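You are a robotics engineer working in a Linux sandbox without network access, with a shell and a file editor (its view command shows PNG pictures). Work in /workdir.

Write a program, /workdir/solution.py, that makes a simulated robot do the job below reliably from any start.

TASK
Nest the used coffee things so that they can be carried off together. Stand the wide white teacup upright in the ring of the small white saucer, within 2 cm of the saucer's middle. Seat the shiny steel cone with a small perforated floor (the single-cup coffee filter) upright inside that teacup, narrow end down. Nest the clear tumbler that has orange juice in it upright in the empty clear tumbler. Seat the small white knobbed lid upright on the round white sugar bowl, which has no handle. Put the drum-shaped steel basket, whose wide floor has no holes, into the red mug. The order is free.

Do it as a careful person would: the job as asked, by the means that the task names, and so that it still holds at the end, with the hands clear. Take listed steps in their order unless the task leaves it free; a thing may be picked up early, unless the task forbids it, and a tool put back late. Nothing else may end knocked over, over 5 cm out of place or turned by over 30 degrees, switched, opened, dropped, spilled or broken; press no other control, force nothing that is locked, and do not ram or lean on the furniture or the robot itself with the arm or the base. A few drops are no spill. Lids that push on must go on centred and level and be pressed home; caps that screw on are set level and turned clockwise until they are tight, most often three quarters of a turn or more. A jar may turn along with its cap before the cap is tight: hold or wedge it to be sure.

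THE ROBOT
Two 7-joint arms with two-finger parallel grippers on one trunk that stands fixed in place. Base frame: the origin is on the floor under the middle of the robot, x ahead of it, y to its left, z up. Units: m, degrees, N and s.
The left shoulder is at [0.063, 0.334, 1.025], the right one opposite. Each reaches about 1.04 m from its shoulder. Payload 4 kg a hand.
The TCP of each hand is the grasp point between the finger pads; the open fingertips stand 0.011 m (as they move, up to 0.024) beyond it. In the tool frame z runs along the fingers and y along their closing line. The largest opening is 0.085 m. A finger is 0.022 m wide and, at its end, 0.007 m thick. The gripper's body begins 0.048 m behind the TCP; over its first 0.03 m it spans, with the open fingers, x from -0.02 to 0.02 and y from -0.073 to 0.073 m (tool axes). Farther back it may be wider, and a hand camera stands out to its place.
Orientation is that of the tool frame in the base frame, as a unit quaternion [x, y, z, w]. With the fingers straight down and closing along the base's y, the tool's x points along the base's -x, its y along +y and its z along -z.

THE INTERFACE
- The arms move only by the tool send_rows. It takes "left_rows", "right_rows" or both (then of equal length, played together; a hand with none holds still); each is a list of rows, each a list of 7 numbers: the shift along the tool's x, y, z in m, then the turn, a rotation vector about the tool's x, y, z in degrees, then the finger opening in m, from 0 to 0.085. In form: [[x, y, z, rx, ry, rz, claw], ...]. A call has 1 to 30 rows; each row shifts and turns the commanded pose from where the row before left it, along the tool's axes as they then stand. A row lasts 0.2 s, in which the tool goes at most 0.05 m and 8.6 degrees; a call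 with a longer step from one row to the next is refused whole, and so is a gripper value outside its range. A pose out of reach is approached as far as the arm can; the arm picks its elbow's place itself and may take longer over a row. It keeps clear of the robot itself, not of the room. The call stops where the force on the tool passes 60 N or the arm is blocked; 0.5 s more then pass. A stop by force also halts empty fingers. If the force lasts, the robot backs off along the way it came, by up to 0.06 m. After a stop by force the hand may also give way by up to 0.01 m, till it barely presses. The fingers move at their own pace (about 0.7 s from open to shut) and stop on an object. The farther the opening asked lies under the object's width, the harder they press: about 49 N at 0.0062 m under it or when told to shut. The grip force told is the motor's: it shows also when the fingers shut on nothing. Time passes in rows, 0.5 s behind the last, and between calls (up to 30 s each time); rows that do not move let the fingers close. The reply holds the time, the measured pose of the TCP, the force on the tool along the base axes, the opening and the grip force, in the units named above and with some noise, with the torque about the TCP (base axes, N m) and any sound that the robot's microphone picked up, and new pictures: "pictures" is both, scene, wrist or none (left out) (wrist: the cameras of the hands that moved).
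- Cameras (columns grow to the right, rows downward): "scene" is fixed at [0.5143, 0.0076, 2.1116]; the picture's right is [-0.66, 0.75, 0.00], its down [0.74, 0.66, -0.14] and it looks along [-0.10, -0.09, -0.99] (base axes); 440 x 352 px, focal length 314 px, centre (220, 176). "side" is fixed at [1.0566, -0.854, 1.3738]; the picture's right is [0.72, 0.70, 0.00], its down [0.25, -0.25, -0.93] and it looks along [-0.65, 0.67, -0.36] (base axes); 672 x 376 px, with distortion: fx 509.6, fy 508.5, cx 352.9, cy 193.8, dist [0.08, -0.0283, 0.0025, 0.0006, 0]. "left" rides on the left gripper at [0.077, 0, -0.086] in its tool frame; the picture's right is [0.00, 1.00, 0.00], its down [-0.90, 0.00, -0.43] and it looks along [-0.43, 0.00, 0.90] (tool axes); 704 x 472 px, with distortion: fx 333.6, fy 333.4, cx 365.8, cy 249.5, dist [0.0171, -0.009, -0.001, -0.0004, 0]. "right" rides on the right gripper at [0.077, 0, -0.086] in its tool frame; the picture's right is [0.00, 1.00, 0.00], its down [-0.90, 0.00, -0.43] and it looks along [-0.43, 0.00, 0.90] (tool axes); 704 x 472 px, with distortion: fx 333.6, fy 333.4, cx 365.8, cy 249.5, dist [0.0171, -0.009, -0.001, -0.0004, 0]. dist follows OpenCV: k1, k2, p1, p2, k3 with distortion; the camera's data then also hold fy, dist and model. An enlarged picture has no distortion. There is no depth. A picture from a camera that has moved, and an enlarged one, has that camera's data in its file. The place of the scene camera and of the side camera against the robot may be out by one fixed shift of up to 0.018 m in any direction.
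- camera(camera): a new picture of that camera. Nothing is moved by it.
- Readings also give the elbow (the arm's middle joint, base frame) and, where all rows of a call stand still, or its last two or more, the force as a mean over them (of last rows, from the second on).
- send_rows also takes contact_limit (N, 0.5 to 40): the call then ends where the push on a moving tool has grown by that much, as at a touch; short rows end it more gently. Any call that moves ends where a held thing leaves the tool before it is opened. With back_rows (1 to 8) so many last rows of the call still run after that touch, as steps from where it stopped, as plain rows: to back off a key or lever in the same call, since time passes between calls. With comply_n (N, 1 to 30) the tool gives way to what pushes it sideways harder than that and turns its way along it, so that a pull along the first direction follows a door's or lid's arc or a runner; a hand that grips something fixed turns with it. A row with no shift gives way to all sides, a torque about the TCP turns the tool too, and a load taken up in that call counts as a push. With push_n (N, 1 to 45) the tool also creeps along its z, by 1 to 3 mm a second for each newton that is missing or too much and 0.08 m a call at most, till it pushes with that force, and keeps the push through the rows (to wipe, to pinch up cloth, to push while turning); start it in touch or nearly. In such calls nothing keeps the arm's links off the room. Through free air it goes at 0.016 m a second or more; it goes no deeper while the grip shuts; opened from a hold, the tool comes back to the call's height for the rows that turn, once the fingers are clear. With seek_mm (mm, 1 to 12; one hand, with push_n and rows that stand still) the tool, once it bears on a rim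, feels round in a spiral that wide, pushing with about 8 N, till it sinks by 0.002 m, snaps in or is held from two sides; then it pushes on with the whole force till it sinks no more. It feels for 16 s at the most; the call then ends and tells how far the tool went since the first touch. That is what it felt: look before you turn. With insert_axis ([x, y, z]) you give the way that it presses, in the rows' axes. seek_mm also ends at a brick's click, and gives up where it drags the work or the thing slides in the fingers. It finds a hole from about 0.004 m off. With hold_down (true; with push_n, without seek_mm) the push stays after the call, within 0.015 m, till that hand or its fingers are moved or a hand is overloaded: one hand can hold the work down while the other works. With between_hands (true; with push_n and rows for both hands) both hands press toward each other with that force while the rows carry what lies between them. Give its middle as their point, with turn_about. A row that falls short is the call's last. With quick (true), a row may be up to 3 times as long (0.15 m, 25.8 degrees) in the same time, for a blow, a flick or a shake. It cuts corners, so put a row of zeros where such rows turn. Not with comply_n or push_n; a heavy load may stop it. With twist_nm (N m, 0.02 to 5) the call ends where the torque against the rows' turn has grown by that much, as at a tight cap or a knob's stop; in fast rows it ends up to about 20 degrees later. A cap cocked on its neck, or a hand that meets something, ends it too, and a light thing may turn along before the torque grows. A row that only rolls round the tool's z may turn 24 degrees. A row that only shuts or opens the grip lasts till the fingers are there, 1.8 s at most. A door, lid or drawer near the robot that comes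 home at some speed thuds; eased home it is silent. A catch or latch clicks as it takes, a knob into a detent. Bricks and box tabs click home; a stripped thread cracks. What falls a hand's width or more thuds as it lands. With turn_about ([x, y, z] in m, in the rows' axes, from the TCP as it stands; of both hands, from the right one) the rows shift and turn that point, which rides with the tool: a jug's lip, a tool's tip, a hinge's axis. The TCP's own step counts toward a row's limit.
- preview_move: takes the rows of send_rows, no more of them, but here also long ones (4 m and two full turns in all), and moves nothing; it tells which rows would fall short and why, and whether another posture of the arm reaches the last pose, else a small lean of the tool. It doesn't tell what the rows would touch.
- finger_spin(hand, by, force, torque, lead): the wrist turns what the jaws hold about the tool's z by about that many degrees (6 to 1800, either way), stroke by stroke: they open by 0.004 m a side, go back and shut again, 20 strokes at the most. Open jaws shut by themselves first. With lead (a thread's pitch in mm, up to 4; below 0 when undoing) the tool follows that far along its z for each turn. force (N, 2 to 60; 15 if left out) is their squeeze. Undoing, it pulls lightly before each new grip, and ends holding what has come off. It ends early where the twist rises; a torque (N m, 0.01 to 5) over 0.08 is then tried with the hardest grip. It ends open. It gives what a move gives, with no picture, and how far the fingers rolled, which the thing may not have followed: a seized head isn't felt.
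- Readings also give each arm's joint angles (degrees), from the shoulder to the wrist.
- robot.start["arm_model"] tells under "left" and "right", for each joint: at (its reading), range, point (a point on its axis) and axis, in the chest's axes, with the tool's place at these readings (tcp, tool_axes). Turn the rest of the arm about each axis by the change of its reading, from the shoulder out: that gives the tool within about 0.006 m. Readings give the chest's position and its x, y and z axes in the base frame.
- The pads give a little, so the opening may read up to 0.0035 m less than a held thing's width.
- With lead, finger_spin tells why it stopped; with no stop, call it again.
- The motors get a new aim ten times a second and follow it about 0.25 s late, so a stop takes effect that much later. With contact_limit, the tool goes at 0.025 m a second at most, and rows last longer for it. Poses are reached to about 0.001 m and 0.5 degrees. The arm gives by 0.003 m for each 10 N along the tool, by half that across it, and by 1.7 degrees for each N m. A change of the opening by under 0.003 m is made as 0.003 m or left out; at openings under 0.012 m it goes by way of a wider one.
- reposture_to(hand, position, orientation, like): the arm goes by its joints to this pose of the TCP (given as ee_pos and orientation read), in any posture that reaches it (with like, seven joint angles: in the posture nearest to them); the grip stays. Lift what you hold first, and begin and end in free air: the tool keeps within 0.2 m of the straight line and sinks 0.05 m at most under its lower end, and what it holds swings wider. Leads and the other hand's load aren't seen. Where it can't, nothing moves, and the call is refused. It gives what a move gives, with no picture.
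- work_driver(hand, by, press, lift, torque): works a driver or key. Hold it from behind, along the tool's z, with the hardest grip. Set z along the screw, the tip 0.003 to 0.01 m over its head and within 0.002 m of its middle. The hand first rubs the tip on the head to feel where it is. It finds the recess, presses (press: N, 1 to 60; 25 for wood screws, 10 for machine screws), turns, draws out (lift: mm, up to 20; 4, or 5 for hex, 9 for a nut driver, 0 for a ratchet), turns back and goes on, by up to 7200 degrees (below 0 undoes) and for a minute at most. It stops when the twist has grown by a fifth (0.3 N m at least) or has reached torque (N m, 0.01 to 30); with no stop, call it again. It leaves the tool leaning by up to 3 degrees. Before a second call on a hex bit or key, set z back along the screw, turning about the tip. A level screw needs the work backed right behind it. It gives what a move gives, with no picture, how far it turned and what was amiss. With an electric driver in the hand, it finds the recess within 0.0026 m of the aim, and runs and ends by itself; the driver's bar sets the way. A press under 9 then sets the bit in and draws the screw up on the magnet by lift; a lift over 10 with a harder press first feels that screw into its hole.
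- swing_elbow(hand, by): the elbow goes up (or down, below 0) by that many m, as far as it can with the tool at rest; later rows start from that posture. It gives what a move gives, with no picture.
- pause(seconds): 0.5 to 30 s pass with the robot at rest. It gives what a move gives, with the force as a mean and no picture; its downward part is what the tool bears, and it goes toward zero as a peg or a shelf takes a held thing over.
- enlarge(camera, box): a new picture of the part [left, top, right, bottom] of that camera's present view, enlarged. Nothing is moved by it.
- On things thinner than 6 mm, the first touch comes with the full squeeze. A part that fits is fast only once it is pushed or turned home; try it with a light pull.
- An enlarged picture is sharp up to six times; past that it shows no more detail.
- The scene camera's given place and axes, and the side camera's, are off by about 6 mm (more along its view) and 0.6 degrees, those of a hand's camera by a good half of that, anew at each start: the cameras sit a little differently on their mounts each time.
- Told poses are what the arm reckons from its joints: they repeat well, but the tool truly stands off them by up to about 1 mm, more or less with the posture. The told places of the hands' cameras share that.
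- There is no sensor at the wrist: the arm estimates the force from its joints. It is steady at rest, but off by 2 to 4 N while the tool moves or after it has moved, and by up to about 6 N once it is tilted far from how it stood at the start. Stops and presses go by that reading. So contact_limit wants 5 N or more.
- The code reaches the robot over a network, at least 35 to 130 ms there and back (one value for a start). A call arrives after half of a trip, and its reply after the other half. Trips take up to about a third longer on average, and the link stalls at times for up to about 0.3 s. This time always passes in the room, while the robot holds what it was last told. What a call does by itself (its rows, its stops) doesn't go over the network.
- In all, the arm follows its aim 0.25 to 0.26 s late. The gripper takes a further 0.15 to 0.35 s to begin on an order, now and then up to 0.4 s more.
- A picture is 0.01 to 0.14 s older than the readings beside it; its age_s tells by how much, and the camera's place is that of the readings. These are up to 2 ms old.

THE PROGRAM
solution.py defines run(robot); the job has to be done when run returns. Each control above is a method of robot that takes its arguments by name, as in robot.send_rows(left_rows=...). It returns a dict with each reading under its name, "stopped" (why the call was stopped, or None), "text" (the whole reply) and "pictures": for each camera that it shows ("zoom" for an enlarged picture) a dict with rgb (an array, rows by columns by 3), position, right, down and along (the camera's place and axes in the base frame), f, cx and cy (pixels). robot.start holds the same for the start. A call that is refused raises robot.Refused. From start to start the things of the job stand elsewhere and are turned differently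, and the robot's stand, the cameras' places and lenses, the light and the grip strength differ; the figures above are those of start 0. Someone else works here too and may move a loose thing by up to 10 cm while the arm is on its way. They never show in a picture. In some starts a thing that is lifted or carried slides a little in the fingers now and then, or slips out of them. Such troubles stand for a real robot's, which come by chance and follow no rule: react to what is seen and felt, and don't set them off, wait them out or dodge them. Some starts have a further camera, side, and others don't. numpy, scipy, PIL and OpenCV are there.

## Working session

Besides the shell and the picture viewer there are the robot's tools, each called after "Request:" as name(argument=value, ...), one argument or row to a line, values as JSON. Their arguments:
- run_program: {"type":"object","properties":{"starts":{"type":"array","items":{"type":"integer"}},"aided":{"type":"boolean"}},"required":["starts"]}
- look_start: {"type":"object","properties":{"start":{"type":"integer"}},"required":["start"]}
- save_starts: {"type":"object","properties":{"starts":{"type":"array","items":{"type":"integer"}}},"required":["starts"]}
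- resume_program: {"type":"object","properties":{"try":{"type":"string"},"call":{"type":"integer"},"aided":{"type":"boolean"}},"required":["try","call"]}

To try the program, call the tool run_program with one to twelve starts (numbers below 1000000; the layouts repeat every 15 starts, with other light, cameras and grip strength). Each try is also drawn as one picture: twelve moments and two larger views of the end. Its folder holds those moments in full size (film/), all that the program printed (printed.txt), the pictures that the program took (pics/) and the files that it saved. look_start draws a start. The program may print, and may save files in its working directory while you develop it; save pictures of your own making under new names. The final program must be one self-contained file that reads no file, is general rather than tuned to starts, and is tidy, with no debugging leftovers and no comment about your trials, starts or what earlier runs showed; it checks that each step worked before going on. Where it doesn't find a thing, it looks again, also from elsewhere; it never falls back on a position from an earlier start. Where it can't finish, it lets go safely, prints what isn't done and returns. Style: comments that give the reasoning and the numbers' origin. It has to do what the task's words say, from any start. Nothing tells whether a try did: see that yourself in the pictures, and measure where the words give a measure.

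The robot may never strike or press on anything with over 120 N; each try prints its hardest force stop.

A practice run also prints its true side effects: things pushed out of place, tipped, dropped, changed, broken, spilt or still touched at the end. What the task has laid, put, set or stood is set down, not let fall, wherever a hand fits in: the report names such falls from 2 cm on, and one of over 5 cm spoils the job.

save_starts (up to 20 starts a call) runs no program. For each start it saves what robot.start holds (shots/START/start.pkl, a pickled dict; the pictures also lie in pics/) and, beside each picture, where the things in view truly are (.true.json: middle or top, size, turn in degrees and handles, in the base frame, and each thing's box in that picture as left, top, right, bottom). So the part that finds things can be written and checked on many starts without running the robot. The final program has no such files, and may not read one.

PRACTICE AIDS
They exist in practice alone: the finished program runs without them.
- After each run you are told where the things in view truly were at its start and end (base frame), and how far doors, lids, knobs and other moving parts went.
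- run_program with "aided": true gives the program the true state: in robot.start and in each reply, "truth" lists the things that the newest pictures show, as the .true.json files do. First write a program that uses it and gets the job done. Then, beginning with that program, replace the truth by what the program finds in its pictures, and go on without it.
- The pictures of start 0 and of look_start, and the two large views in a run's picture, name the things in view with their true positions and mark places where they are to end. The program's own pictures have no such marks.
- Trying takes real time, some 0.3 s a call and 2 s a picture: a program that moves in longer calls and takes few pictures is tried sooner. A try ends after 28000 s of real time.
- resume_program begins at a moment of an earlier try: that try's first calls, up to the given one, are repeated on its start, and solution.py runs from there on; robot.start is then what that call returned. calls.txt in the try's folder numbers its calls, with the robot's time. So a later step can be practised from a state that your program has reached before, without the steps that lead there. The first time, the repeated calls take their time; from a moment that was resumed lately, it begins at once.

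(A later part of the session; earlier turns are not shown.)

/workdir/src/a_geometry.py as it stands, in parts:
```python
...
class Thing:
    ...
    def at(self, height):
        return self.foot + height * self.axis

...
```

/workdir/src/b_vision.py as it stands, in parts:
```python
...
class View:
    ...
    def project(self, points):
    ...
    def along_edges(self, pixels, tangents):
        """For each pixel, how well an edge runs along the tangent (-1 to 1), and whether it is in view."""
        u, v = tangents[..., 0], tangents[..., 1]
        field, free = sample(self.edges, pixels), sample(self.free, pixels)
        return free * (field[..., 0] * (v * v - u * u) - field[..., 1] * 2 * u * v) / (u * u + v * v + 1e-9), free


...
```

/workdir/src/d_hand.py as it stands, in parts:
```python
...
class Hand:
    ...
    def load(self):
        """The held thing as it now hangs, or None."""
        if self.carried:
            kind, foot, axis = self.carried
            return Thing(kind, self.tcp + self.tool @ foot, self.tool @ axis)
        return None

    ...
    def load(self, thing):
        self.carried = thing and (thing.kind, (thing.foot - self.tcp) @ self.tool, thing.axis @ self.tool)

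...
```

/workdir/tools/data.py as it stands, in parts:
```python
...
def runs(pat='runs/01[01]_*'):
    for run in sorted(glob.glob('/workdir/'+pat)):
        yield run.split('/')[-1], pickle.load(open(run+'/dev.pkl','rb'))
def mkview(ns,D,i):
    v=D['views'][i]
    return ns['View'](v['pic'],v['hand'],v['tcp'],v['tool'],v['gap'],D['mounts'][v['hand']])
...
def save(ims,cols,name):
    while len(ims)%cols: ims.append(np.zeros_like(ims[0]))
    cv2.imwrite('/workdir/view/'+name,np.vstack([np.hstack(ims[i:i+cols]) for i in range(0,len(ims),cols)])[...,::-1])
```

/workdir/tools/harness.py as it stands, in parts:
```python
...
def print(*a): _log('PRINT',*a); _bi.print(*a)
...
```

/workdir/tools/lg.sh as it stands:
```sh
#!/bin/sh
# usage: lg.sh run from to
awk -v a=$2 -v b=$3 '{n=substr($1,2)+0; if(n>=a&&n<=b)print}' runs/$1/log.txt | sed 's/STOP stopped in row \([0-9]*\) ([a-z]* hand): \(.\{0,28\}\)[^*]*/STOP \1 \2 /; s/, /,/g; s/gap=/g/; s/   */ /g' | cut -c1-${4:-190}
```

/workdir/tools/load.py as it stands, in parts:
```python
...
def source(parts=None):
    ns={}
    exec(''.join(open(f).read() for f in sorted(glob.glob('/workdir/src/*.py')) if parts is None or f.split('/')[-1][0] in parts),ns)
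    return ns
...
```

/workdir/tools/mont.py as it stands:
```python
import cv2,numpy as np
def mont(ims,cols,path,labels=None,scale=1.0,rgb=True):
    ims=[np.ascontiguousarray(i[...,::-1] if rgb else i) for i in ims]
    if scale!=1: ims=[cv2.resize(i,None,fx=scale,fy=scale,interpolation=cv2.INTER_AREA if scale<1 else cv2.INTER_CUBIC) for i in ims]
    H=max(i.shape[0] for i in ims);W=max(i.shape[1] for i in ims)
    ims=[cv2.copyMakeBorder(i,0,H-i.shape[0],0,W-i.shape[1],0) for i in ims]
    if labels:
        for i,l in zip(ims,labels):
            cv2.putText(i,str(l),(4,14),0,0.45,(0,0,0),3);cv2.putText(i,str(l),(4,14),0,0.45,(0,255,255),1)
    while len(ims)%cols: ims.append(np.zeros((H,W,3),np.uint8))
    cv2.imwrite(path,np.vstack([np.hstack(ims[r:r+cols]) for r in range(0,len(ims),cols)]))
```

View /workdir/runs/014_start40/film.png

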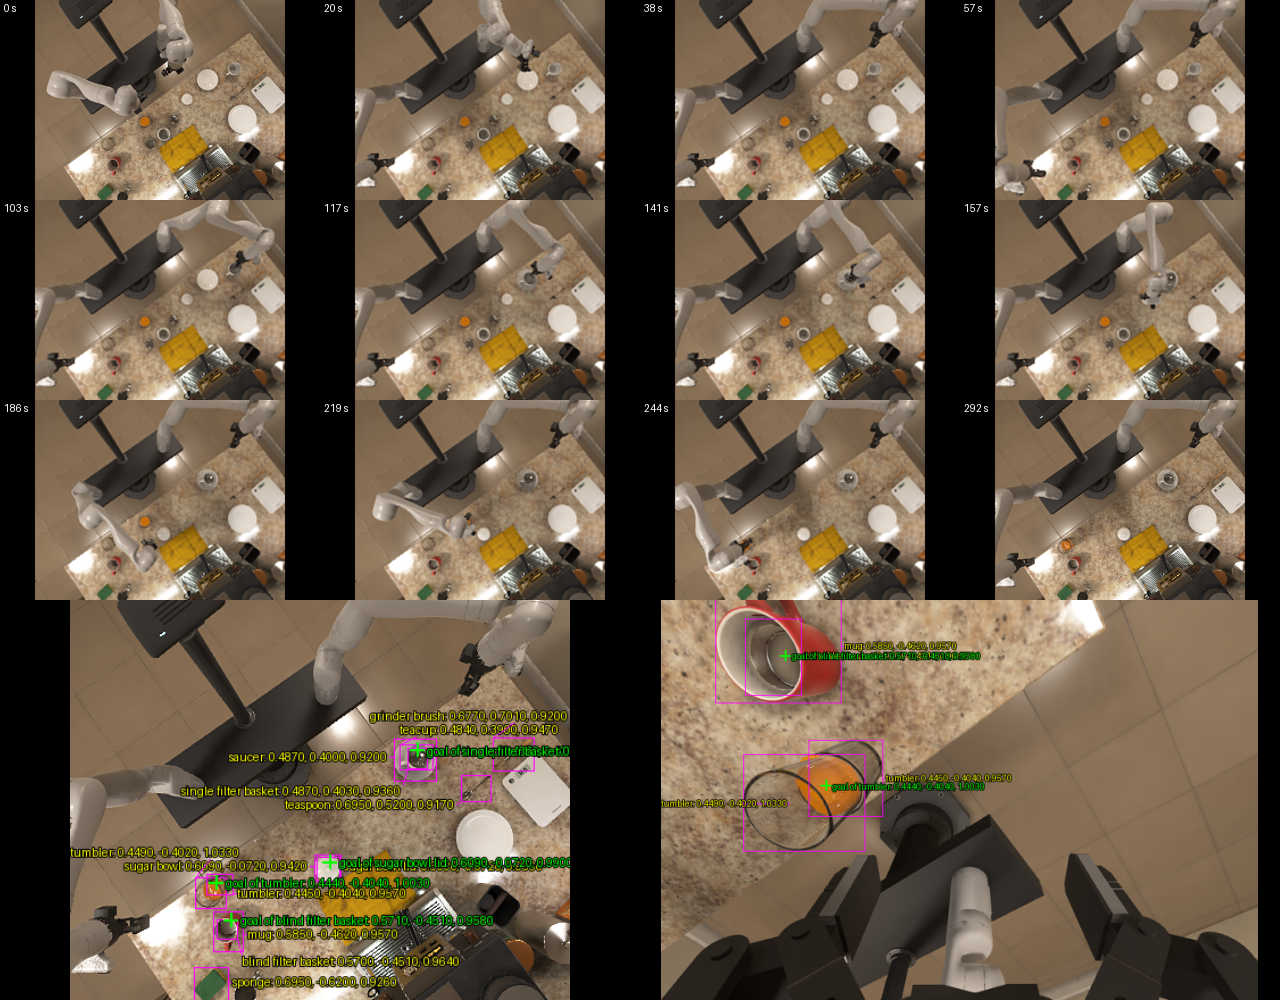

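```bash
cd /workdir; tools/lg.sh 014_start39 128 177 170 | grep -v " move<" ; echo; for r in 33 35 37 39 40 42; do echo == $r; grep "fit inspect\|fit confirm<inspect" runs/014_start$r/log.txt | grep -v "saucer\|teacup\|cone" | cut -c1-150 | head -8; done
```

```text
[129 205.0] fit check_load<put drum v[47] score 0.56 moved [0.0,-0.1,0.2] tilt 0.1 | err [-1.0,-0.1,-1.3] true tilt 0
[129 205.0] fit confirm<put mug v[47] score 0.61 moved [-0.4,-1.1,0.0] tilt 0.0 | err [-0.3,-0.1,0.3] true tilt 0
[132 210.7] r feel<lower n=13 p=[0.6192,-0.3338,0.9934] g0.0367 gf=0.0 F=[0.3,0.5,0.4] j=[-7,37,-14,64,9,78,9] *drum [0.621,-0.333,0.974] tilt 12 foot 0.953 *mug [0.617,-
[132 210.7] LOWER drum put True [0.7,-0.4,0.3]
[133 210.7] fit confirm<put mug v[48] score 0.55 moved [2.3,-0.2,0.0] tilt 0.0 | err [2.1,-0.3,-0.7] true tilt 0
[134 212.6] r fingers<let_go n=3 p=[0.6191,-0.3338,0.9935] g0.0203 gf=0.0 F=[1.3,0.2,-0.1] j=[-7,37,-14,64,8,78,9] *drum [0.62,-0.335,0.965] tilt 21 foot 0.938
[140 217.2] fit confirm<inspect mug v[49,50] score 0.77 moved [-1.8,0.4,0.0] tilt 0.0 | err [0.2,0.1,0.3] true tilt 0
[140 217.2] fit inspect<transfer drum v[49,50] score 0.59 moved [7.6,0.4,-13.4] tilt 7.7 | err [4.9,1.1,-3.3] true tilt 21
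[140 217.2] PLAN drum right 195 0 1 [180. 0. -0.]
[142 221.2] fit confirm<take drum v[51] score 0.44 moved [-3.0,-1.6,0.0] tilt 7.7 | err [1.9,-0.5,-3.3] true tilt 21
[144 222.5] fit confirm<take drum v[52] score 0.39 moved [-4.5,1.9,0.0] tilt 7.7 | err [-2.6,1.3,-3.3] true tilt 21
[145 223.7] PRINT Setback: the drum basket is not where it was.
[151 228.8] search drum NONE [53,54,55]
[155 231.8] fit confirm<inspect mug v[56,57] score 0.95 moved [0.1,0.5,0.0] tilt 0.0 | err [0.3,0.6,0.3] true tilt 0
[155 231.8] fit inspect<locate drum v[56,57] score 0.59 moved [7.2,-0.9,-10.4] tilt 5.1 | err [4.6,0.3,-0.4] true tilt 21
[155 231.8] PLAN drum right 165 0 1 [165. 0. -0.]
[157 235.9] fit confirm<take drum v[58] score 0.43 moved [-0.8,1.3,0.0] tilt 5.1 | err [3.7,1.6,-0.4] true tilt 21
[159 237.2] fit confirm<take drum v[59] score 0.30 moved [-6.5,-1.1,0.0] tilt 5.1 | err [-2.8,0.6,-0.4] true tilt 21
[160 238.3] PRINT Setback: the drum basket is not where it was.
[166 244.2] search drum NONE [60,61,62]
[170 247.1] fit confirm<inspect mug v[63,64] score 0.93 moved [-0.1,0.0,0.0] tilt 0.0 | err [0.2,0.6,0.3] true tilt 0
[170 247.1] fit inspect<locate drum v[63,64] score 0.60 moved [7.3,0.4,-10.5] tilt 5.7 | err [4.6,1.7,-0.4] true tilt 21
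[170 247.1] PLAN drum right 195 0 1 [195. 0. -0.]
[172 251.2] fit confirm<take drum v[65] score 0.45 moved [-5.3,-0.9,0.0] tilt 5.7 | err [-0.7,0.8,-0.4] true tilt 21
[174 252.6] fit confirm<take drum v[66] score 0.36 moved [-2.3,0.0,0.0] tilt 5.7 | err [-3.0,0.8,-0.4] true tilt 21
[176 255.4] r feel<take n=6 p=[0.615,-0.3345,0.9879] g0.0199 gf=0.1 F=[0.0,-0.2,2.0] j=[-15,34,-24,73,13,69,5] STOP 6 the force on the tool change 
[177 256.4] PRINT Setback: the drum basket was in the fingers' way.
[177 256.4] PLAN juice right 195 0 1 [180. 0. -0.]

== 33
[113 189.6] fit inspect<transfer lid v[41, 42] score 0.68 moved [0.7, -0.2, -1.9] tilt 1.0 | err [0.2, -1.4, -1.3] true tilt 0
[139 223.1] fit confirm<inspect mug v[49, 50] score 0.97 moved [-1.5, 1.1, 0.0] tilt 0.0 | err [-0.5, -0.3, 1.1] true tilt 0
[139 223.1] fit inspect<transfer drum v[49, 50] score 0.62 moved [-0.4, -0.3, -2.3] tilt 3.3 | err [-0.9, -1.2, 9.6] true tilt 2
[163 260.4] fit inspect<transfer juice v[56, 57] score 0.80 moved [2.0, -4.0, -0.7] tilt 3.9 | err [0.8, -1.2, -2.1] true tilt 6
[167 263.9] fit inspect<attempt juice v[58, 59] score 0.80 moved [2.4, -3.7, -1.1] tilt 3.2 | err [1.2, -0.9, -2.5] true tilt 6
[171 266.9] fit confirm<inspect mug v[60, 61] score 0.96 moved [0.2, 0.0, 0.0] tilt 0.0 | err [-0.3, -0.3, 1.1] true tilt 0
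[171 266.9] fit inspect<attempt drum v[60, 61] score 0.63 moved [-2.5, -0.0, -0.4] tilt 7.3 | err [-2.8, -0.9, 11.5] true tilt 2
[176 276.3] fit inspect<attempt lid v[62, 63] score 0.67 moved [0.3, 0.2, -1.8] tilt 1.4 | err [-0.1, -1.1, -1.3] true tilt 0
== 35
[105 176.8] fit inspect<transfer lid v[36, 37] score 0.76 moved [-0.3, 0.6, -1.3] tilt 1.0 | err [0.0, -0.1, -1.6] true tilt 0
[130 206.3] fit confirm<inspect mug v[44, 45] score 0.94 moved [1.0, 0.6, 0.0] tilt 0.0 | err [-0.5, -0.5, 0.2] true tilt 0
[130 206.3] fit inspect<transfer drum v[44, 45] score 0.57 moved [-0.2, -2.0, -35.2] tilt 3.1 | err [-2.4, -0.6, 4.8] true tilt 14
[154 242.2] fit inspect<transfer juice v[51, 52] score 0.84 moved [-1.0, 1.1, -2.5] tilt 0.7 | err [0.1, 0.5, -2.8] true tilt 0
[158 246.2] fit inspect<attempt juice v[53, 54] score 0.85 moved [-1.3, 1.2, -2.6] tilt 0.7 | err [-0.2, 0.6, -3.0] true tilt 0
[162 249.0] fit confirm<inspect mug v[55, 56] score 0.94 moved [-0.1, -0.0, 0.0] tilt 0.0 | err [-0.5, -0.6, 0.2] true tilt 0
[162 249.0] fit inspect<attempt drum v[55, 56] score 0.59 moved [-0.8, -1.8, -34.0] tilt 4.5 | err [-3.0, -0.4, 5.9] true tilt 14
[166 255.3] fit inspect<attempt lid v[57, 58] score 0.74 moved [-0.4, 0.6, -1.7] tilt 1.3 | err [-0.1, -0.1, -2.1] true tilt 0
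== 37
[103 169.9] fit inspect<transfer lid v[36, 37] score 0.63 moved [1.2, -0.8, 0.1] tilt 1.7 | err [0.8, -1.4, 0.0] true tilt 0
[129 203.8] fit confirm<inspect mug v[44, 45] score 0.93 moved [-1.2, 1.3, 0.0] tilt 0.0 | err [-0.5, -0.8, 0.5] true tilt 0
[129 203.8] fit inspect<transfer drum v[44, 45] score 0.54 moved [-3.5, -0.4, 3.5] tilt 5.3 | err [-6.6, -0.1, 43.8] true tilt 14
[153 238.7] fit inspect<transfer juice v[51, 52] score 0.83 moved [0.2, -0.5, -1.9] tilt 2.2 | err [-0.9, -0.9, -3.0] true tilt 2
[157 241.2] fit inspect<attempt juice v[53, 54] score 0.87 moved [1.8, 0.7, -2.2] tilt 2.4 | err [0.7, 0.3, -3.3] true tilt 2
[161 244.0] fit confirm<inspect mug v[55, 56] score 0.90 moved [0.1, -0.5, 0.0] tilt 0.0 | err [-0.4, -1.3, 0.5] true tilt 0
[161 244.0] fit inspect<attempt drum v[55, 56] score 0.53 moved [1.8, -0.9, -38.5] tilt 7.1 | err [-1.2, -1.1, 1.7] true tilt 14
[165 249.3] fit inspect<attempt lid v[57, 58] score 0.73 moved [1.2, 0.4, -3.4] tilt 1.2 | err [0.8, -0.2, -3.4] true tilt 0
== 39
[114 185.8] fit inspect<transfer lid v[41, 42] score 0.70 moved [-0.3, 0.3, -0.0] tilt 1.2 | err [1.1, 0.9, -0.3] true tilt 0
[140 217.2] fit confirm<inspect mug v[49, 50] score 0.77 moved [-1.8, 0.4, 0.0] tilt 0.0 | err [0.2, 0.1, 0.3] true tilt 0
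[140 217.2] fit inspect<transfer drum v[49, 50] score 0.59 moved [7.6, 0.4, -13.4] tilt 7.7 | err [4.9, 1.1, -3.3] true tilt 21
[155 231.8] fit confirm<inspect mug v[56, 57] score 0.95 moved [0.1, 0.5, 0.0] tilt 0.0 | err [0.3, 0.6, 0.3] true tilt 0
[155 231.8] fit inspect<locate drum v[56, 57] score 0.59 moved [7.2, -0.9, -10.4] tilt 5.1 | err [4.6, 0.3, -0.4] true tilt 21
[170 247.1] fit confirm<inspect mug v[63, 64] score 0.93 moved [-0.1, 0.0, 0.0] tilt 0.0 | err [0.2, 0.6, 0.3] true tilt 0
[170 247.1] fit inspect<locate drum v[63, 64] score 0.60 moved [7.3, 0.4, -10.5] tilt 5.7 | err [4.6, 1.7, -0.4] true tilt 21
[208 299.1] fit inspect<transfer juice v[74, 75] score 0.83 moved [-1.4, 1.7, -1.4] tilt 0.5 | err [-0.4, 0.8, -1.6] true tilt 1
== 40
[102 179.2] fit inspect<transfer lid v[36, 37] score 0.69 moved [0.4, 0.5, -0.2] tilt 1.0 | err [-1.0, -0.3, -1.2] true tilt 0
[128 214.1] fit confirm<inspect mug v[44, 45] score 0.94 moved [1.9, -0.1, 0.0] tilt 0.0 | err [0.9, 0.2, -0.5] true tilt 0
[128 214.1] fit inspect<transfer drum v[44, 45] score 0.66 moved [-2.1, -0.3, 0.1] tilt 6.1 | err [-1.0, -0.7, 10.4] true tilt 2
[166 266.4] fit inspect<transfer juice v[55, 56] score 0.63 moved [5.4, -3.3, 0.6] tilt 1.2 | err [4.5, -5.9, -3.4] true tilt 5
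[170 269.1] fit inspect<attempt juice v[57, 58] score 0.68 moved [7.5, -1.2, 0.8] tilt 3.8 | err [7.6, -0.8, -3.2] true tilt 4
[174 272.4] fit confirm<inspect mug v[59, 60] score 0.94 moved [0.1, -0.2, 0.0] tilt 0.0 | err [0.9, 0.0, -0.5] true tilt 0
[174 272.4] fit inspect<attempt drum v[59, 60] score 0.66 moved [-2.2, 0.2, -2.1] tilt 7.2 | err [-1.0, -0.4, 8.2] true tilt 2
[178 278.6] fit inspect<attempt lid v[61, 62] score 0.70 moved [2.2, 1.0, -1.1] tilt 0.8 | err [0.7, 0.3, -2.1] true tilt 0
== 42
[106 176.9] fit inspect<transfer lid v[36, 37] score 0.66 moved [1.5, 0.3, -0.8] tilt 1.2 | err [0.2, 0.0, -0.7] true tilt 0
[132 210.5] fit confirm<inspect mug v[44, 45] score 0.94 moved [0.7, 0.9, 0.0] tilt 0.0 | err [-0.1, -0.8, 0.6] true tilt 0
[132 210.5] fit inspect<transfer drum v[44, 45] score 0.54 moved [2.1, 0.3, -39.1] tilt 10.6 | err [-1.2, -0.1, 1.3] true tilt 14
[156 248.4] fit inspect<transfer juice v[51, 52] score 0.82 moved [-1.4, 0.4, -2.0] tilt 0.4 | err [1.5, -0.5, -1.9] true tilt 3
[160 252.4] fit inspect<attempt juice v[53, 54] score 0.83 moved [-2.1, -0.8, -2.7] tilt 1.5 | err [0.9, -1.7, -2.7] true tilt 3
[164 255.1] fit confirm<inspect mug v[55, 56] score 0.88 moved [-0.4, -0.2, 0.0] tilt 0.0 | err [-0.5, -0.9, 0.6] true tilt 0
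[164 255.1] fit inspect<attempt drum v[55, 56] score 0.49 moved [-0.4, -1.9, -9.3] tilt 3.3 | err [-4.1, -2.5, 31.1] true tilt 14
[168 262.2] fit inspect<attempt lid v[57, 58] score 0.67 moved [1.4, 0.0, -0.5] tilt 1.2 | err [0.1, -0.3, -0.4] true tilt 0
```

```bash
cd /workdir; for r in 33 40 42; do echo == $r; n=$(grep "PLAN juice" runs/014_start$r/log.txt | head -1 | sed 's/\[\([0-9]*\) .*/\1/'); tools/lg.sh 014_start$r $((n+7)) $((n+32)) 210 | sed 's/ j=\[[^]]*\]//'; done
```

```text
== 33
[146 235.5] r fingers<take n=3 p=[0.4326,-0.1823,0.9774] g0.0785 gf=46.5 F=[0.4,-1.2,-1.3] 
[147 236.9] r move<lift n=4 p=[0.4324,-0.1822,0.9978] g0.0785 gf=46.8 F=[0.2,-0.5,-6.1] *glass [0.433,-0.182,0.976] tilt 0 foot 0.93
[148 236.9] fit check_load<lift juice v[53] score 0.51 moved [1.3,-0.0,0.5] tilt 0.5 | err [1.0,-0.5,1.5] true tilt 0
[149 239.5] r move<lift n=5 p=[0.4317,-0.1827,1.0877] g0.0785 gf=46.4 F=[0.9,-2.2,-4.3] *glass [0.432,-0.182,1.066] tilt 0 foot 1.02
[150 239.5] fit check_load<lift juice v[54] score 0.49 moved [0.5,-0.1,0.1] tilt 0.6 | err [1.8,-1.1,1.5] true tilt 0
[151 242.8] r move<travel n=8 p=[0.5059,-0.3773,1.0862] g0.0785 gf=47.3 F=[-1.1,-1.4,-3.9] *glass [0.506,-0.377,1.065] tilt 0 foot 1.019
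[152 242.8] fit check_load<put juice v[55] score 0.51 moved [0.4,0.3,1.9] tilt 1.0 | err [2.3,-1.0,2.9] true tilt 0
[152 242.8] fit confirm<put glass v[55] score 0.62 moved [-0.6,0.2,0.0] tilt 0.0 | err [-1.2,-0.3,0.6] true tilt 0
[153 245.1] r move<travel n=3 p=[0.5743,-0.3775,1.0849] g0.0785 gf=47.0 F=[-2.1,-2.2,-4.5] *glass [0.575,-0.377,1.063] tilt 1 foot 1.016
[154 246.0] r move<lower n=1 p=[0.5743,-0.3761,1.0742] g0.0785 gf=47.0 F=[-0.4,-2.8,-3.9] *glass [0.575,-0.376,1.053] tilt 1 foot 1.006
[155 249.1] r feel<lower n=19 p=[0.5748,-0.3773,1.0565] g0.0785 gf=46.4 F=[2.0,-1.6,-3.3] STOP 12 the force on the tool change *glass [0.574,-0.377,1.035] tilt 2 foot 0.987 *glass [0.
[155 249.1] LOWER juice put True [0.3,-0.2,7.6]
[156 253.0] r bed_in<put n=16 p=[0.5748,-0.3782,1.0547] g0.0785 gf=46.9 F=[1.8,-1.7,2.4] *glass [0.573,-0.378,1.034] tilt 3 foot 0.985 *glass [0.573,-0.379,0.957] tilt 2 foot 0.909
[157 255.0] r fingers<let_go n=3 p=[0.5748,-0.3782,1.0549] g0.0853 gf=0.0 F=[0.7,-0.5,-0.4] *glass [0.578,-0.38,1.032] tilt 6 foot 0.982 *glass [0.575,-0.379,0.956] tilt 0 foot 0.91
[158 256.6] r move<let_go n=5 p=[0.5739,-0.377,1.1007] g0.0853 gf=0.1 F=[0.1,-1.3,-1.4] 
[159 257.5] r move<rise n=1 p=[0.5743,-0.3781,1.1204] g0.0853 gf=0.0 F=[-0.3,-1.3,-2.6] 
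[160 259.1] r move<travel n=4 p=[0.4941,-0.3695,1.1874] g0.0853 gf=0.0 F=[0.7,-0.6,-0.6] 
[162 260.4] r move<travel n=2 p=[0.4203,-0.3646,1.1869] g0.0853 gf=0.1 F=[0.2,-0.6,-1.0] 
[163 260.4] fit inspect<transfer juice v[56,57] score 0.80 moved [2.0,-4.0,-0.7] tilt 3.9 | err [0.8,-1.2,-2.1] true tilt 6
[164 261.9] r move<travel n=2 p=[0.4953,-0.3702,1.1861] g0.0853 gf=0.1 F=[-0.4,-1.4,0.1] 
[166 263.9] r move<travel n=2 p=[0.4197,-0.3637,1.186] g0.0853 gf=0.0 F=[0.8,-0.7,-0.9] 
[167 263.9] fit inspect<attempt juice v[58,59] score 0.80 moved [2.4,-3.7,-1.1] tilt 3.2 | err [1.2,-0.9,-2.5] true tilt 6
[168 265.7] r move<travel n=3 p=[0.3698,-0.4304,1.115] g0.0853 gf=0.0 F=[0.2,-0.3,-1.1] 
[170 266.9] r move<travel n=2 p=[0.2988,-0.408,1.0976] g0.0853 gf=0.0 F=[2.0,-2.4,-0.9] 
[171 266.9] fit confirm<inspect mug v[60,61] score 0.96 moved [0.2,0.0,0.0] tilt 0.0 | err [-0.3,-0.3,1.1] true tilt 0
[171 266.9] fit inspect<attempt drum v[60,61] score 0.63 moved [-2.5,-0.0,-0.4] tilt 7.3 | err [-2.8,-0.9,11.5] true tilt 2
== 40
[135 226.8] r fingers<take n=3 p=[0.4649,-0.1287,0.9758] g0.0791 gf=41.8 F=[-1.8,-0.4,-1.4] 
[136 228.2] r move<lift n=4 p=[0.4652,-0.1284,0.995] g0.0791 gf=41.3 F=[-0.4,0.1,-5.7] *glass [0.466,-0.128,0.975] tilt 0 foot 0.929
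[137 228.2] fit check_load<lift juice v[48] score 0.53 moved [2.1,0.1,2.7] tilt 0.2 | err [1.8,-0.1,1.9] true tilt 0
[138 230.7] r move<lift n=5 p=[0.465,-0.1279,1.0866] g0.0789 gf=40.9 F=[-0.5,-2.5,-5.6] *glass [0.466,-0.127,1.066] tilt 1 foot 1.02
[139 230.7] fit check_load<lift juice v[49] score 0.53 moved [0.8,0.3,0.0] tilt 0.5 | err [2.4,-0.3,2.5] true tilt 1
[140 234.4] r move<travel n=11 p=[0.374,-0.4032,1.083] g0.0789 gf=40.4 F=[0.4,1.2,-3.7] *glass [0.375,-0.403,1.063] tilt 0 foot 1.016
[141 234.4] fit check_load<put juice v[50] score 0.52 moved [0.0,-0.3,0.4] tilt 0.8 | err [2.4,-0.9,2.2] true tilt 0
[141 234.4] fit confirm<put glass v[50] score 0.67 moved [-1.2,0.0,0.0] tilt 0.0 | err [-1.0,-0.2,-1.0] true tilt 0
[142 236.7] r move<travel n=3 p=[0.4413,-0.4023,1.0834] g0.0789 gf=40.8 F=[-0.6,-0.1,-5.1] *glass [0.442,-0.402,1.063] tilt 1 foot 1.016
[143 237.5] r move<lower n=1 p=[0.4399,-0.4023,1.0713] g0.0789 gf=40.0 F=[0.6,-0.1,-4.3] *glass [0.441,-0.402,1.051] tilt 1 foot 1.004
[144 238.9] r feel<lower n=19 p=[0.4407,-0.4027,1.0687] g0.0789 gf=40.4 F=[-2.4,-0.5,-4.6] STOP 4 the force on the tool change *glass [0.441,-0.403,1.048] tilt 1 foot 1.001
[145 238.9] fit check_load<lower juice v[51] score 0.54 moved [-1.3,0.5,-2.2] tilt 1.2 | err [1.6,-0.0,0.7] true tilt 1
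[145 238.9] LOWER juice put False [-1.8,-0.7,19.7]
[146 240.6] r move<rise n=1 p=[0.4405,-0.4023,1.0852] g0.0789 gf=40.3 F=[-0.4,1.3,-2.7] *glass [0.441,-0.402,1.065] tilt 1 foot 1.018
[147 241.8] r move<travel n=3 p=[0.3716,-0.4031,1.085] g0.0789 gf=40.3 F=[-1.0,0.4,-5.1] *glass [0.373,-0.403,1.065] tilt 0 foot 1.019
[148 241.8] fit check_load<put juice v[52] score 0.54 moved [1.2,-0.1,2.1] tilt 0.1 | err [2.0,-0.4,3.1] true tilt 0
[148 241.8] fit confirm<put glass v[52] score 0.63 moved [0.2,-0.9,0.0] tilt 0.0 | err [-0.7,-1.1,-1.0] true tilt 0
[149 244.0] r move<travel n=3 p=[0.4416,-0.4038,1.0819] g0.0789 gf=40.6 F=[-1.2,0.8,-2.5] *glass [0.443,-0.404,1.061] tilt 0 foot 1.015
[150 244.8] r move<lower n=1 p=[0.4405,-0.404,1.0721] g0.0789 gf=40.8 F=[1.0,0.8,-4.1] *glass [0.442,-0.404,1.051] tilt 0 foot 1.005
[151 246.6] r feel<lower n=19 p=[0.4412,-0.4042,1.0683] g0.0789 gf=40.5 F=[0.2,2.1,-4.2] STOP 6 the force on the tool change *glass [0.442,-0.404,1.048] tilt 1 foot 1.001
[152 246.6] fit check_load<lower juice v[53] score 0.55 moved [-2.0,0.4,-1.8] tilt 1.0 | err [0.7,-0.1,0.6] true tilt 1
[152 246.6] LOWER juice put False [-2.0,-0.6,19.6]
[153 248.2] r move<rise n=1 p=[0.4401,-0.4045,1.0847] g0.0789 gf=40.4 F=[-1.5,-0.9,-3.1] *glass [0.44,-0.404,1.064] tilt 1 foot 1.017
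[154 249.4] r move<travel n=3 p=[0.3725,-0.404,1.0848] g0.0789 gf=40.1 F=[-1.1,-1.1,-4.3] *glass [0.373,-0.404,1.064] tilt 1 foot 1.017
[155 249.4] fit check_load<put juice v[54] score 0.56 moved [0.2,-0.2,-0.2] tilt 1.2 | err [1.1,-0.0,0.9] true tilt 1
[155 249.4] fit confirm<put glass v[54] score 0.66 moved [-0.1,0.5,0.0] tilt 0.0 | err [-0.9,-0.6,-1.0] true tilt 0
[156 251.5] r move<travel n=3 p=[0.444,-0.4025,1.0842] g0.0789 gf=40.0 F=[-1.0,-1.1,-4.4] *glass [0.444,-0.402,1.064] tilt 1 foot 1.017
[157 252.4] r move<lower n=1 p=[0.4427,-0.4034,1.0741] g0.0789 gf=40.8 F=[-1.1,0.8,-5.4] *glass [0.444,-0.403,1.054] tilt 1 foot 1.007
[158 255.4] r feel<lower n=19 p=[0.4435,-0.403,1.0566] g0.0789 gf=40.4 F=[0.2,1.0,-2.1] STOP 12 the force on the tool change *glass [0.444,-0.403,1.036] tilt 0 foot 0.99
[158 255.4] LOWER juice put True [0.4,0.4,7.7]
[159 259.2] r bed_in<put n=16 p=[0.4425,-0.4034,1.0544] g0.0789 gf=41.0 F=[1.2,-0.8,1.2] *glass [0.441,-0.403,1.034] tilt 3 foot 0.986 *glass [0.442,-0.404,0.957] tilt 3 foot 0.909
[160 261.2] r fingers<let_go n=3 p=[0.4427,-0.4032,1.0544] g0.0851 gf=0.0 F=[-0.7,1.0,-0.4] *glass [0.448,-0.405,1.033] tilt 6 foot 0.983 *glass [0.445,-0.404,0.957] tilt 1 foot 0.91
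== 42
[139 222.9] r fingers<take n=3 p=[0.5207,-0.1389,0.9779] g0.0794 gf=37.1 F=[0.4,-0.6,0.4] 
[140 224.3] r move<lift n=4 p=[0.5208,-0.1394,0.9976] g0.0794 gf=37.3 F=[0.7,-1.9,-4.1] *glass [0.52,-0.14,0.976] tilt 0 foot 0.93
[141 224.3] fit check_load<lift juice v[48] score 0.50 moved [0.6,-0.1,1.0] tilt 0.5 | err [0.9,0.2,0.7] true tilt 0
[142 226.7] r move<lift n=5 p=[0.5211,-0.139,1.0882] g0.0787 gf=35.2 F=[1.3,0.3,-3.8] *glass [0.52,-0.139,1.065] tilt 0 foot 1.019
[143 226.7] fit check_load<lift juice v[49] score 0.50 moved [0.1,0.3,-0.2] tilt 0.3 | err [1.3,-0.1,2.1] true tilt 0
[144 230.2] r move<travel n=10 p=[0.5811,-0.395,1.0868] g0.0784 gf=33.2 F=[0.0,-0.5,-4.6] *glass [0.58,-0.395,1.063] tilt 0 foot 1.017
[145 230.2] fit check_load<put juice v[50] score 0.51 moved [-0.2,0.1,-0.7] tilt 0.3 | err [0.9,0.0,2.1] true tilt 0
[145 230.2] fit confirm<put glass v[50] score 0.65 moved [0.9,-0.6,0.0] tilt 0.0 | err [-0.1,-0.9,0.1] true tilt 0
[146 232.9] r move<travel n=3 p=[0.6548,-0.3951,1.0878] g0.0784 gf=32.6 F=[0.0,-1.0,-2.3] *glass [0.653,-0.395,1.064] tilt 0 foot 1.018
[147 234.5] r move<lower n=1 p=[0.656,-0.3945,1.0772] g0.0784 gf=33.1 F=[0.4,-1.3,-2.0] *glass [0.654,-0.394,1.054] tilt 1 foot 1.007
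[148 237.7] r feel<lower n=19 p=[0.656,-0.3944,1.058] g0.0784 gf=32.7 F=[0.7,0.3,-3.1] STOP 13 the force on the tool change *glass [0.653,-0.394,1.035] tilt 2 foot 0.986 *glass [0.653,
[148 237.7] LOWER juice put True [0.7,1.0,6.2]
[149 241.5] r bed_in<put n=16 p=[0.6553,-0.3949,1.0529] g0.0784 gf=34.1 F=[-0.3,-1.6,0.4] *glass [0.652,-0.394,1.03] tilt 3 foot 0.982 *glass [0.65,-0.394,0.956] tilt 0 foot 0.91
[150 243.1] r fingers<let_go n=3 p=[0.6562,-0.3944,1.0522] g0.0851 gf=0.1 F=[0.2,-0.7,-0.5] 
[151 244.6] r move<let_go n=5 p=[0.6553,-0.3937,1.1001] g0.0851 gf=0.1 F=[1.1,-1.3,-1.1] 
[152 245.6] r move<rise n=1 p=[0.6556,-0.3943,1.116] g0.0851 gf=0.1 F=[-0.3,-1.9,1.3] 
[153 247.2] r move<travel n=4 p=[0.5725,-0.3862,1.1855] g0.0851 gf=0.0 F=[1.1,-0.7,-1.3] 
[155 248.4] r move<travel n=2 p=[0.4983,-0.379,1.1868] g0.0851 gf=0.0 F=[0.8,-0.4,-0.7] 
[156 248.4] fit inspect<transfer juice v[51,52] score 0.82 moved [-1.4,0.4,-2.0] tilt 0.4 | err [1.5,-0.5,-1.9] true tilt 3
[157 250.6] r move<travel n=2 p=[0.5723,-0.3877,1.187] g0.0851 gf=0.1 F=[1.0,-0.7,-1.3] 
[159 252.4] r move<travel n=2 p=[0.5001,-0.3772,1.1857] g0.0851 gf=0.1 F=[1.4,-1.7,-1.5] 
[160 252.4] fit inspect<attempt juice v[53,54] score 0.83 moved [-2.1,-0.8,-2.7] tilt 1.5 | err [0.9,-1.7,-2.7] true tilt 3
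[161 254.0] r move<travel n=3 p=[0.4296,-0.3995,1.1112] g0.0851 gf=0.0 F=[1.7,-1.9,-0.6] 
[163 255.1] r move<travel n=2 p=[0.3578,-0.3856,1.0975] g0.0851 gf=0.0 F=[1.8,-1.4,-0.3] 
[164 255.1] fit confirm<inspect mug v[55,56] score 0.88 moved [-0.4,-0.2,0.0] tilt 0.0 | err [-0.5,-0.9,0.6] true tilt 0
[164 255.1] fit inspect<attempt drum v[55,56] score 0.49 moved [-0.4,-1.9,-9.3] tilt 3.3 | err [-4.1,-2.5,31.1] true tilt 14
```

```bash
cd /workdir; cat tools/load.py; cat > /tmp/a.py <<'E'
import sys; sys.path.insert(0,'/workdir/tools')
from data import *
ns=load()
ims=[]
for name,D in runs('runs/014_start4[0]'):
    for f in D['fits']:
        if f['kind']=='juice' and f['who']=='check_load' and f['up']=='put':
            i=f['views'][0]; v=mkview(ns,D,i)
            th=ns['Thing']('juice',f['foot'],f['axis']); tr=ns['Thing']('juice',f['foot']-f['err'],f['axis'])
            im=cv2.resize(v.rgb,None,fx=2,fy=2,interpolation=cv2.INTER_CUBIC)
            for t,col in((th,(255,0,0)),(tr,(0,255,0))):
                P=v.project(ns['circles'](t.shape.rings,t.foot[None],t.axis[None],48))[0].reshape(-1,2)*2+0.5
                for p in P: cv2.circle(im,(int(round(p[0])),int(round(p[1]))),2,col,-1)
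            ims.append(im); break
save(ims,1,'j.png')
E
python /tmp/a.py
```

```text
import pickle, numpy as np, glob, sys, time, cv2
sys.path.insert(0,'/workdir/tools')
from mont import mont
np.set_printoptions(linewidth=200,suppress=True)
NAME={'teacup':'teacup','saucer':'saucer','single filter basket':'cone','blind filter basket':'drum','sugar bowl lid':'lid','sugar bowl':'bowl','tumbler':'glass','mug':'mug'}
def source(parts=None):
    ns={}
    exec(''.join(open(f).read() for f in sorted(glob.glob('/workdir/src/*.py')) if parts is None or f.split('/')[-1][0] in parts),ns)
    return ns
def truth(T):
    out=[]
    for t in T or []:
        if 'centre' not in t or t['name'] not in NAME: continue
        c=np.array(t['centre'],float);k=NAME[t['name']];hd=None
        if k in('teacup','mug'):
            u=c[:2]-np.array(t['handles'][0][:2]);c[:2]+=u/np.linalg.norm(u)*(0.012 if k=='teacup' else 0.018); hd=np.degrees(np.arctan2(-u[1],-u[0]))
        out.append((k,c,t['tilt'],hd))
    return outTraceback (most recent call last):
  File "/tmp/a.py", line 3, in <module>
    ns=load()
       ^^^^
NameError: name 'load' is not defined. Did you mean: 'float'?
```

View /workdir/view/j.png

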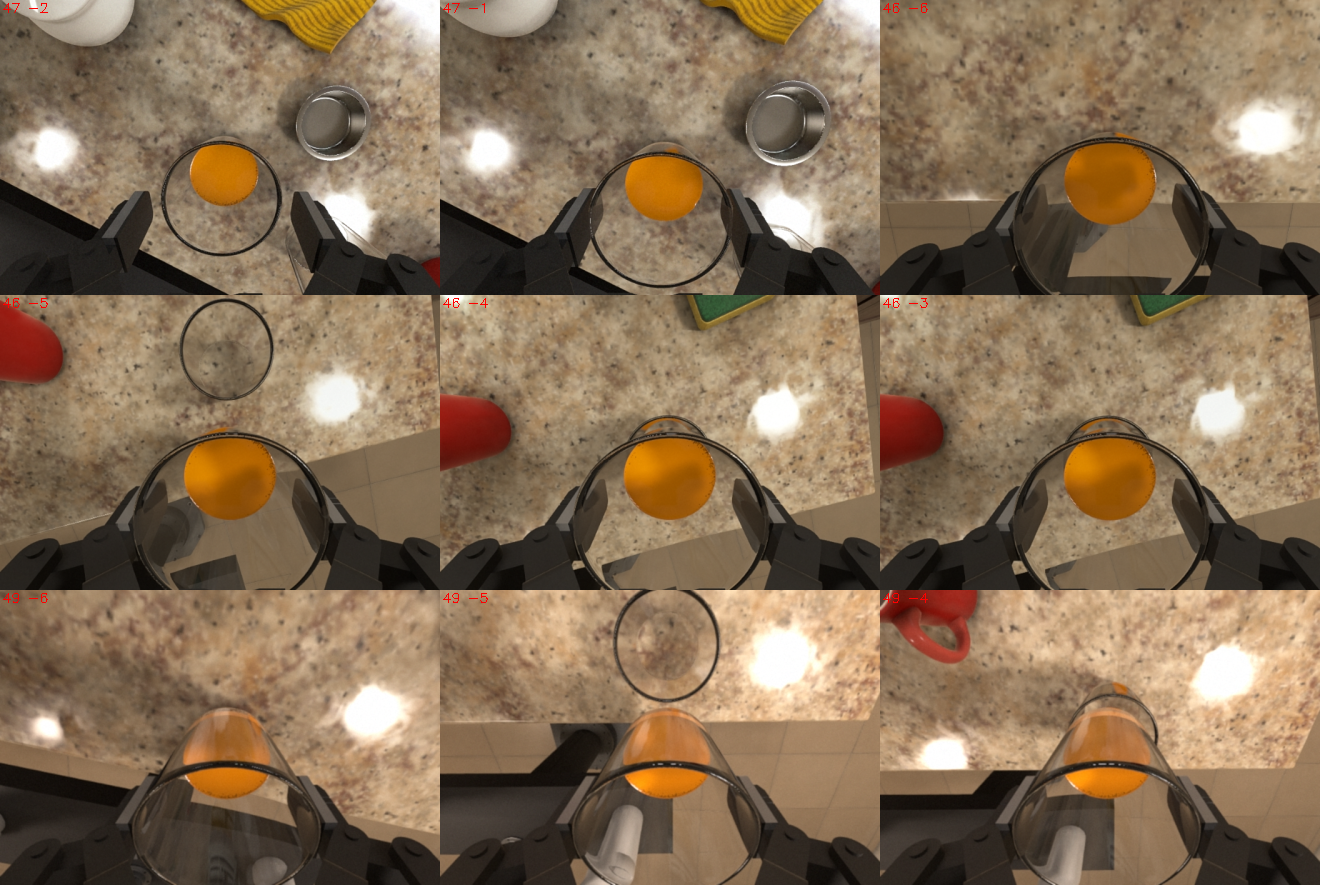

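```bash
cd /workdir; sed -i 's/ns=load()/ns=source()/' /tmp/a.py; python /tmp/a.py
```

```text
(no output)
```

View /workdir/view/j.png

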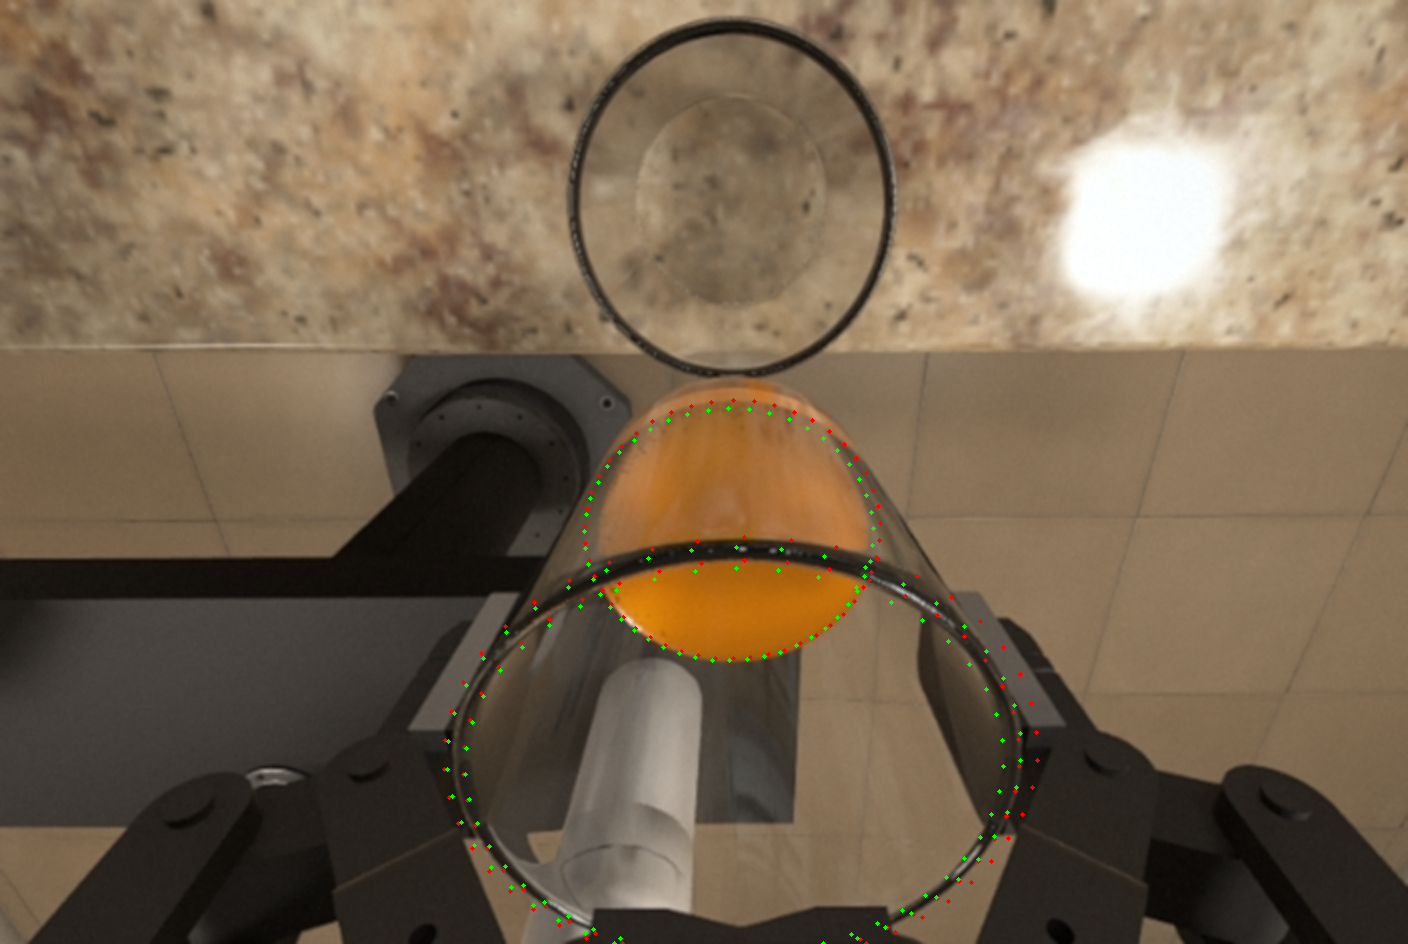

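```bash
cd /workdir; cat > tools/bead.py <<'E'
import sys; sys.path.insert(0,'/workdir/tools')
from data import *
ns=source()
circles,unit,sample=ns['circles'],ns['unit'],ns['sample']
def ring_evidence(shape, feet, axes, views):
    R=np.array([tuple(r)+(0,)*(3-len(r)) for r in shape.rings])
    points, total, seen = circles(R[:,:2], feet, axes), 0.0, 0.0
    for view in views:
        ways=view.place-points[0]
        off=R[:,2,None,None]*unit(np.cross(np.roll(points[0],-1,1)-np.roll(points[0],1,1),ways))
        pixels = view.project(points+off)
        agree, free = view.along_edges(pixels, np.roll(pixels, 1, 2) - np.roll(pixels, -1, 2))
        total, seen = total + agree.mean((1, 2)), seen + free.mean((1, 2))
    return total / (seen + 0.2)
ns['ring_evidence']=ring_evidence
cases=[]
for name,D in runs('runs/014_*'):
    for f in D['fits']:
        if f['kind'] in('juice','glass') and f['err'] is not None and len(f['views'])==1:
            i=f['views'][0]
            cases.append((name,f,mkview(ns,D,i)))
pickle.dump(None,open('/tmp/x','wb'))
def evaluate(rim,jring,show=False):
    S=ns['SHAPES']; S['glass']=S['glass']._replace(rings=rim); S['juice']=S['juice']._replace(rings=rim+jring)
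    out={}
    for name,f,v in cases:
        true=f['foot']+f['axis']*0.046-f['err']
        ax=f['axis0'] if f['who']!='check_load' else unit(f['axis0']+ns['UP']*9)
        th=ns['Thing'](f['kind'],true-ax*0.046,ax)
        if f['who']=='check_load': r,sc=ns['fit'](th,[v],0.003,0.003,3)
        else: r,sc=ns['fit'](ns['Thing'](f['kind'],f['foot0']),[v],0.003)
        tool=v.axes  # camera axes
        x=unit(np.r_[-v.axes[:2,1],0]); y=np.cross(ns['UP'],x)
        e=r.at(0.046)-true; e0=r.foot-th.foot
        out.setdefault(f['who']+'<'+f['kind'],[]).append([e@x*1e3,e@y*1e3,e[2]*1e3,e0@x*1e3,e0@y*1e3,r.tilt,sc])
    for k,L in out.items():
        L=np.array(L); print('  ',k.ljust(18),len(L),'mean',L.mean(0).round(2),'sd',L.std(0).round(2))
if __name__=='__main__':
    print('old'); evaluate([(0.0400,0.0912),(0.0374,0.0918)],[(0.0340,0.0215)])
    for R,h,b in((0.0388,0.0909,0.0012),(0.0388,0.0909,0.0010),(0.0390,0.0910,0.0010)):
        print(R,h,b); evaluate([(R,h,b),(R,h,-b)],[(0.0340,0.0215)])
E
time python tools/bead.py
```

```text
old
   confirm<juice      12 mean [-0.41 -0.43 -0.16 -0.41 -0.43  0.    0.68] sd [0.25 0.44 0.48 0.25 0.44 0.   0.05]
   check_load<juice   24 mean [ 1.62 -0.4   2.11  1.58 -0.38  0.53  0.51] sd [0.81 0.49 1.11 0.96 0.65 0.37 0.03]
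   confirm<glass      9 mean [ 0.23 -0.5  -0.35  0.23 -0.5   0.    0.65] sd [0.56 0.63 0.52 0.56 0.63 0.   0.03]
0.0388 0.0909 0.0012
   confirm<juice      12 mean [-0.55 -0.43 -0.16 -0.55 -0.43  0.    0.64] sd [0.25 0.47 0.48 0.25 0.47 0.   0.05]
   check_load<juice   24 mean [ 2.31 -0.31  3.8   2.42 -0.28  0.43  0.53] sd [0.56 0.42 0.85 0.65 0.48 0.23 0.02]
   confirm<glass      9 mean [ 0.2  -0.37 -0.35  0.2  -0.37  0.    0.66] sd [0.57 0.6  0.52 0.57 0.6  0.   0.03]
0.0388 0.0909 0.001
   confirm<juice      12 mean [-0.63 -0.33 -0.16 -0.63 -0.33  0.    0.64] sd [0.51 0.57 0.48 0.51 0.57 0.   0.05]
   check_load<juice   24 mean [ 2.08 -0.52  3.46  2.21 -0.18  0.69  0.51] sd [0.68 0.42 1.04 0.83 0.45 0.31 0.02]
   confirm<glass      9 mean [-0.12  0.06 -0.35 -0.12  0.06  0.    0.67] sd [0.52 0.45 0.52 0.52 0.45 0.   0.03]
0.039 0.091 0.001
   confirm<juice      12 mean [-0.62 -0.42 -0.16 -0.62 -0.42  0.    0.65] sd [0.48 0.54 0.48 0.48 0.54 0.   0.05]
   check_load<juice   24 mean [ 2.03 -0.48  3.44  2.24 -0.17  0.68  0.51] sd [0.7  0.38 1.03 0.88 0.46 0.31 0.02]
   confirm<glass      9 mean [ 0.23 -0.31 -0.35  0.23 -0.31  0.    0.63] sd [0.74 0.92 0.52 0.74 0.92 0.   0.03]
real	0m23.278s
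user	0m21.457s
sys	0m2.436s
```

```bash
cd /workdir; cat > /tmp/a.py <<'E'
import sys; sys.path.insert(0,'/workdir/tools')
from data import *
ns=source()
ims=[]
for name,D in runs('runs/014_start*'):
    for f in D['fits']:
        if f['kind']=='juice' and f['who']=='check_load' and f['up']=='put':
            i=f['views'][0]; v=mkview(ns,D,i)
            th=ns['Thing']('juice',f['foot'],f['axis']); tr=ns['Thing']('juice',f['foot']-f['err'],f['axis'])
            g=(np.clip(v.rgb/255.,0,1)**0.6*255).astype(np.uint8)
            g[v.free<0.5]=g[v.free<0.5]*0.7+np.array([0,0,70])
            im=cv2.resize(g,None,fx=2,fy=2,interpolation=cv2.INTER_CUBIC)
            for t,col in((th,(255,0,0)),(tr,(0,255,0))):
                P=v.project(ns['circles'](t.shape.rings,t.foot[None],t.axis[None],48))[0].reshape(-1,2)*2+0.5
                for p in P: cv2.circle(im,(int(round(p[0])),int(round(p[1]))),1,col,-1)
            ims.append(im[340:,390:1090]); break
save(ims[:4],2,'j.png')
E
python /tmp/a.py
```

```text
(no output)
```

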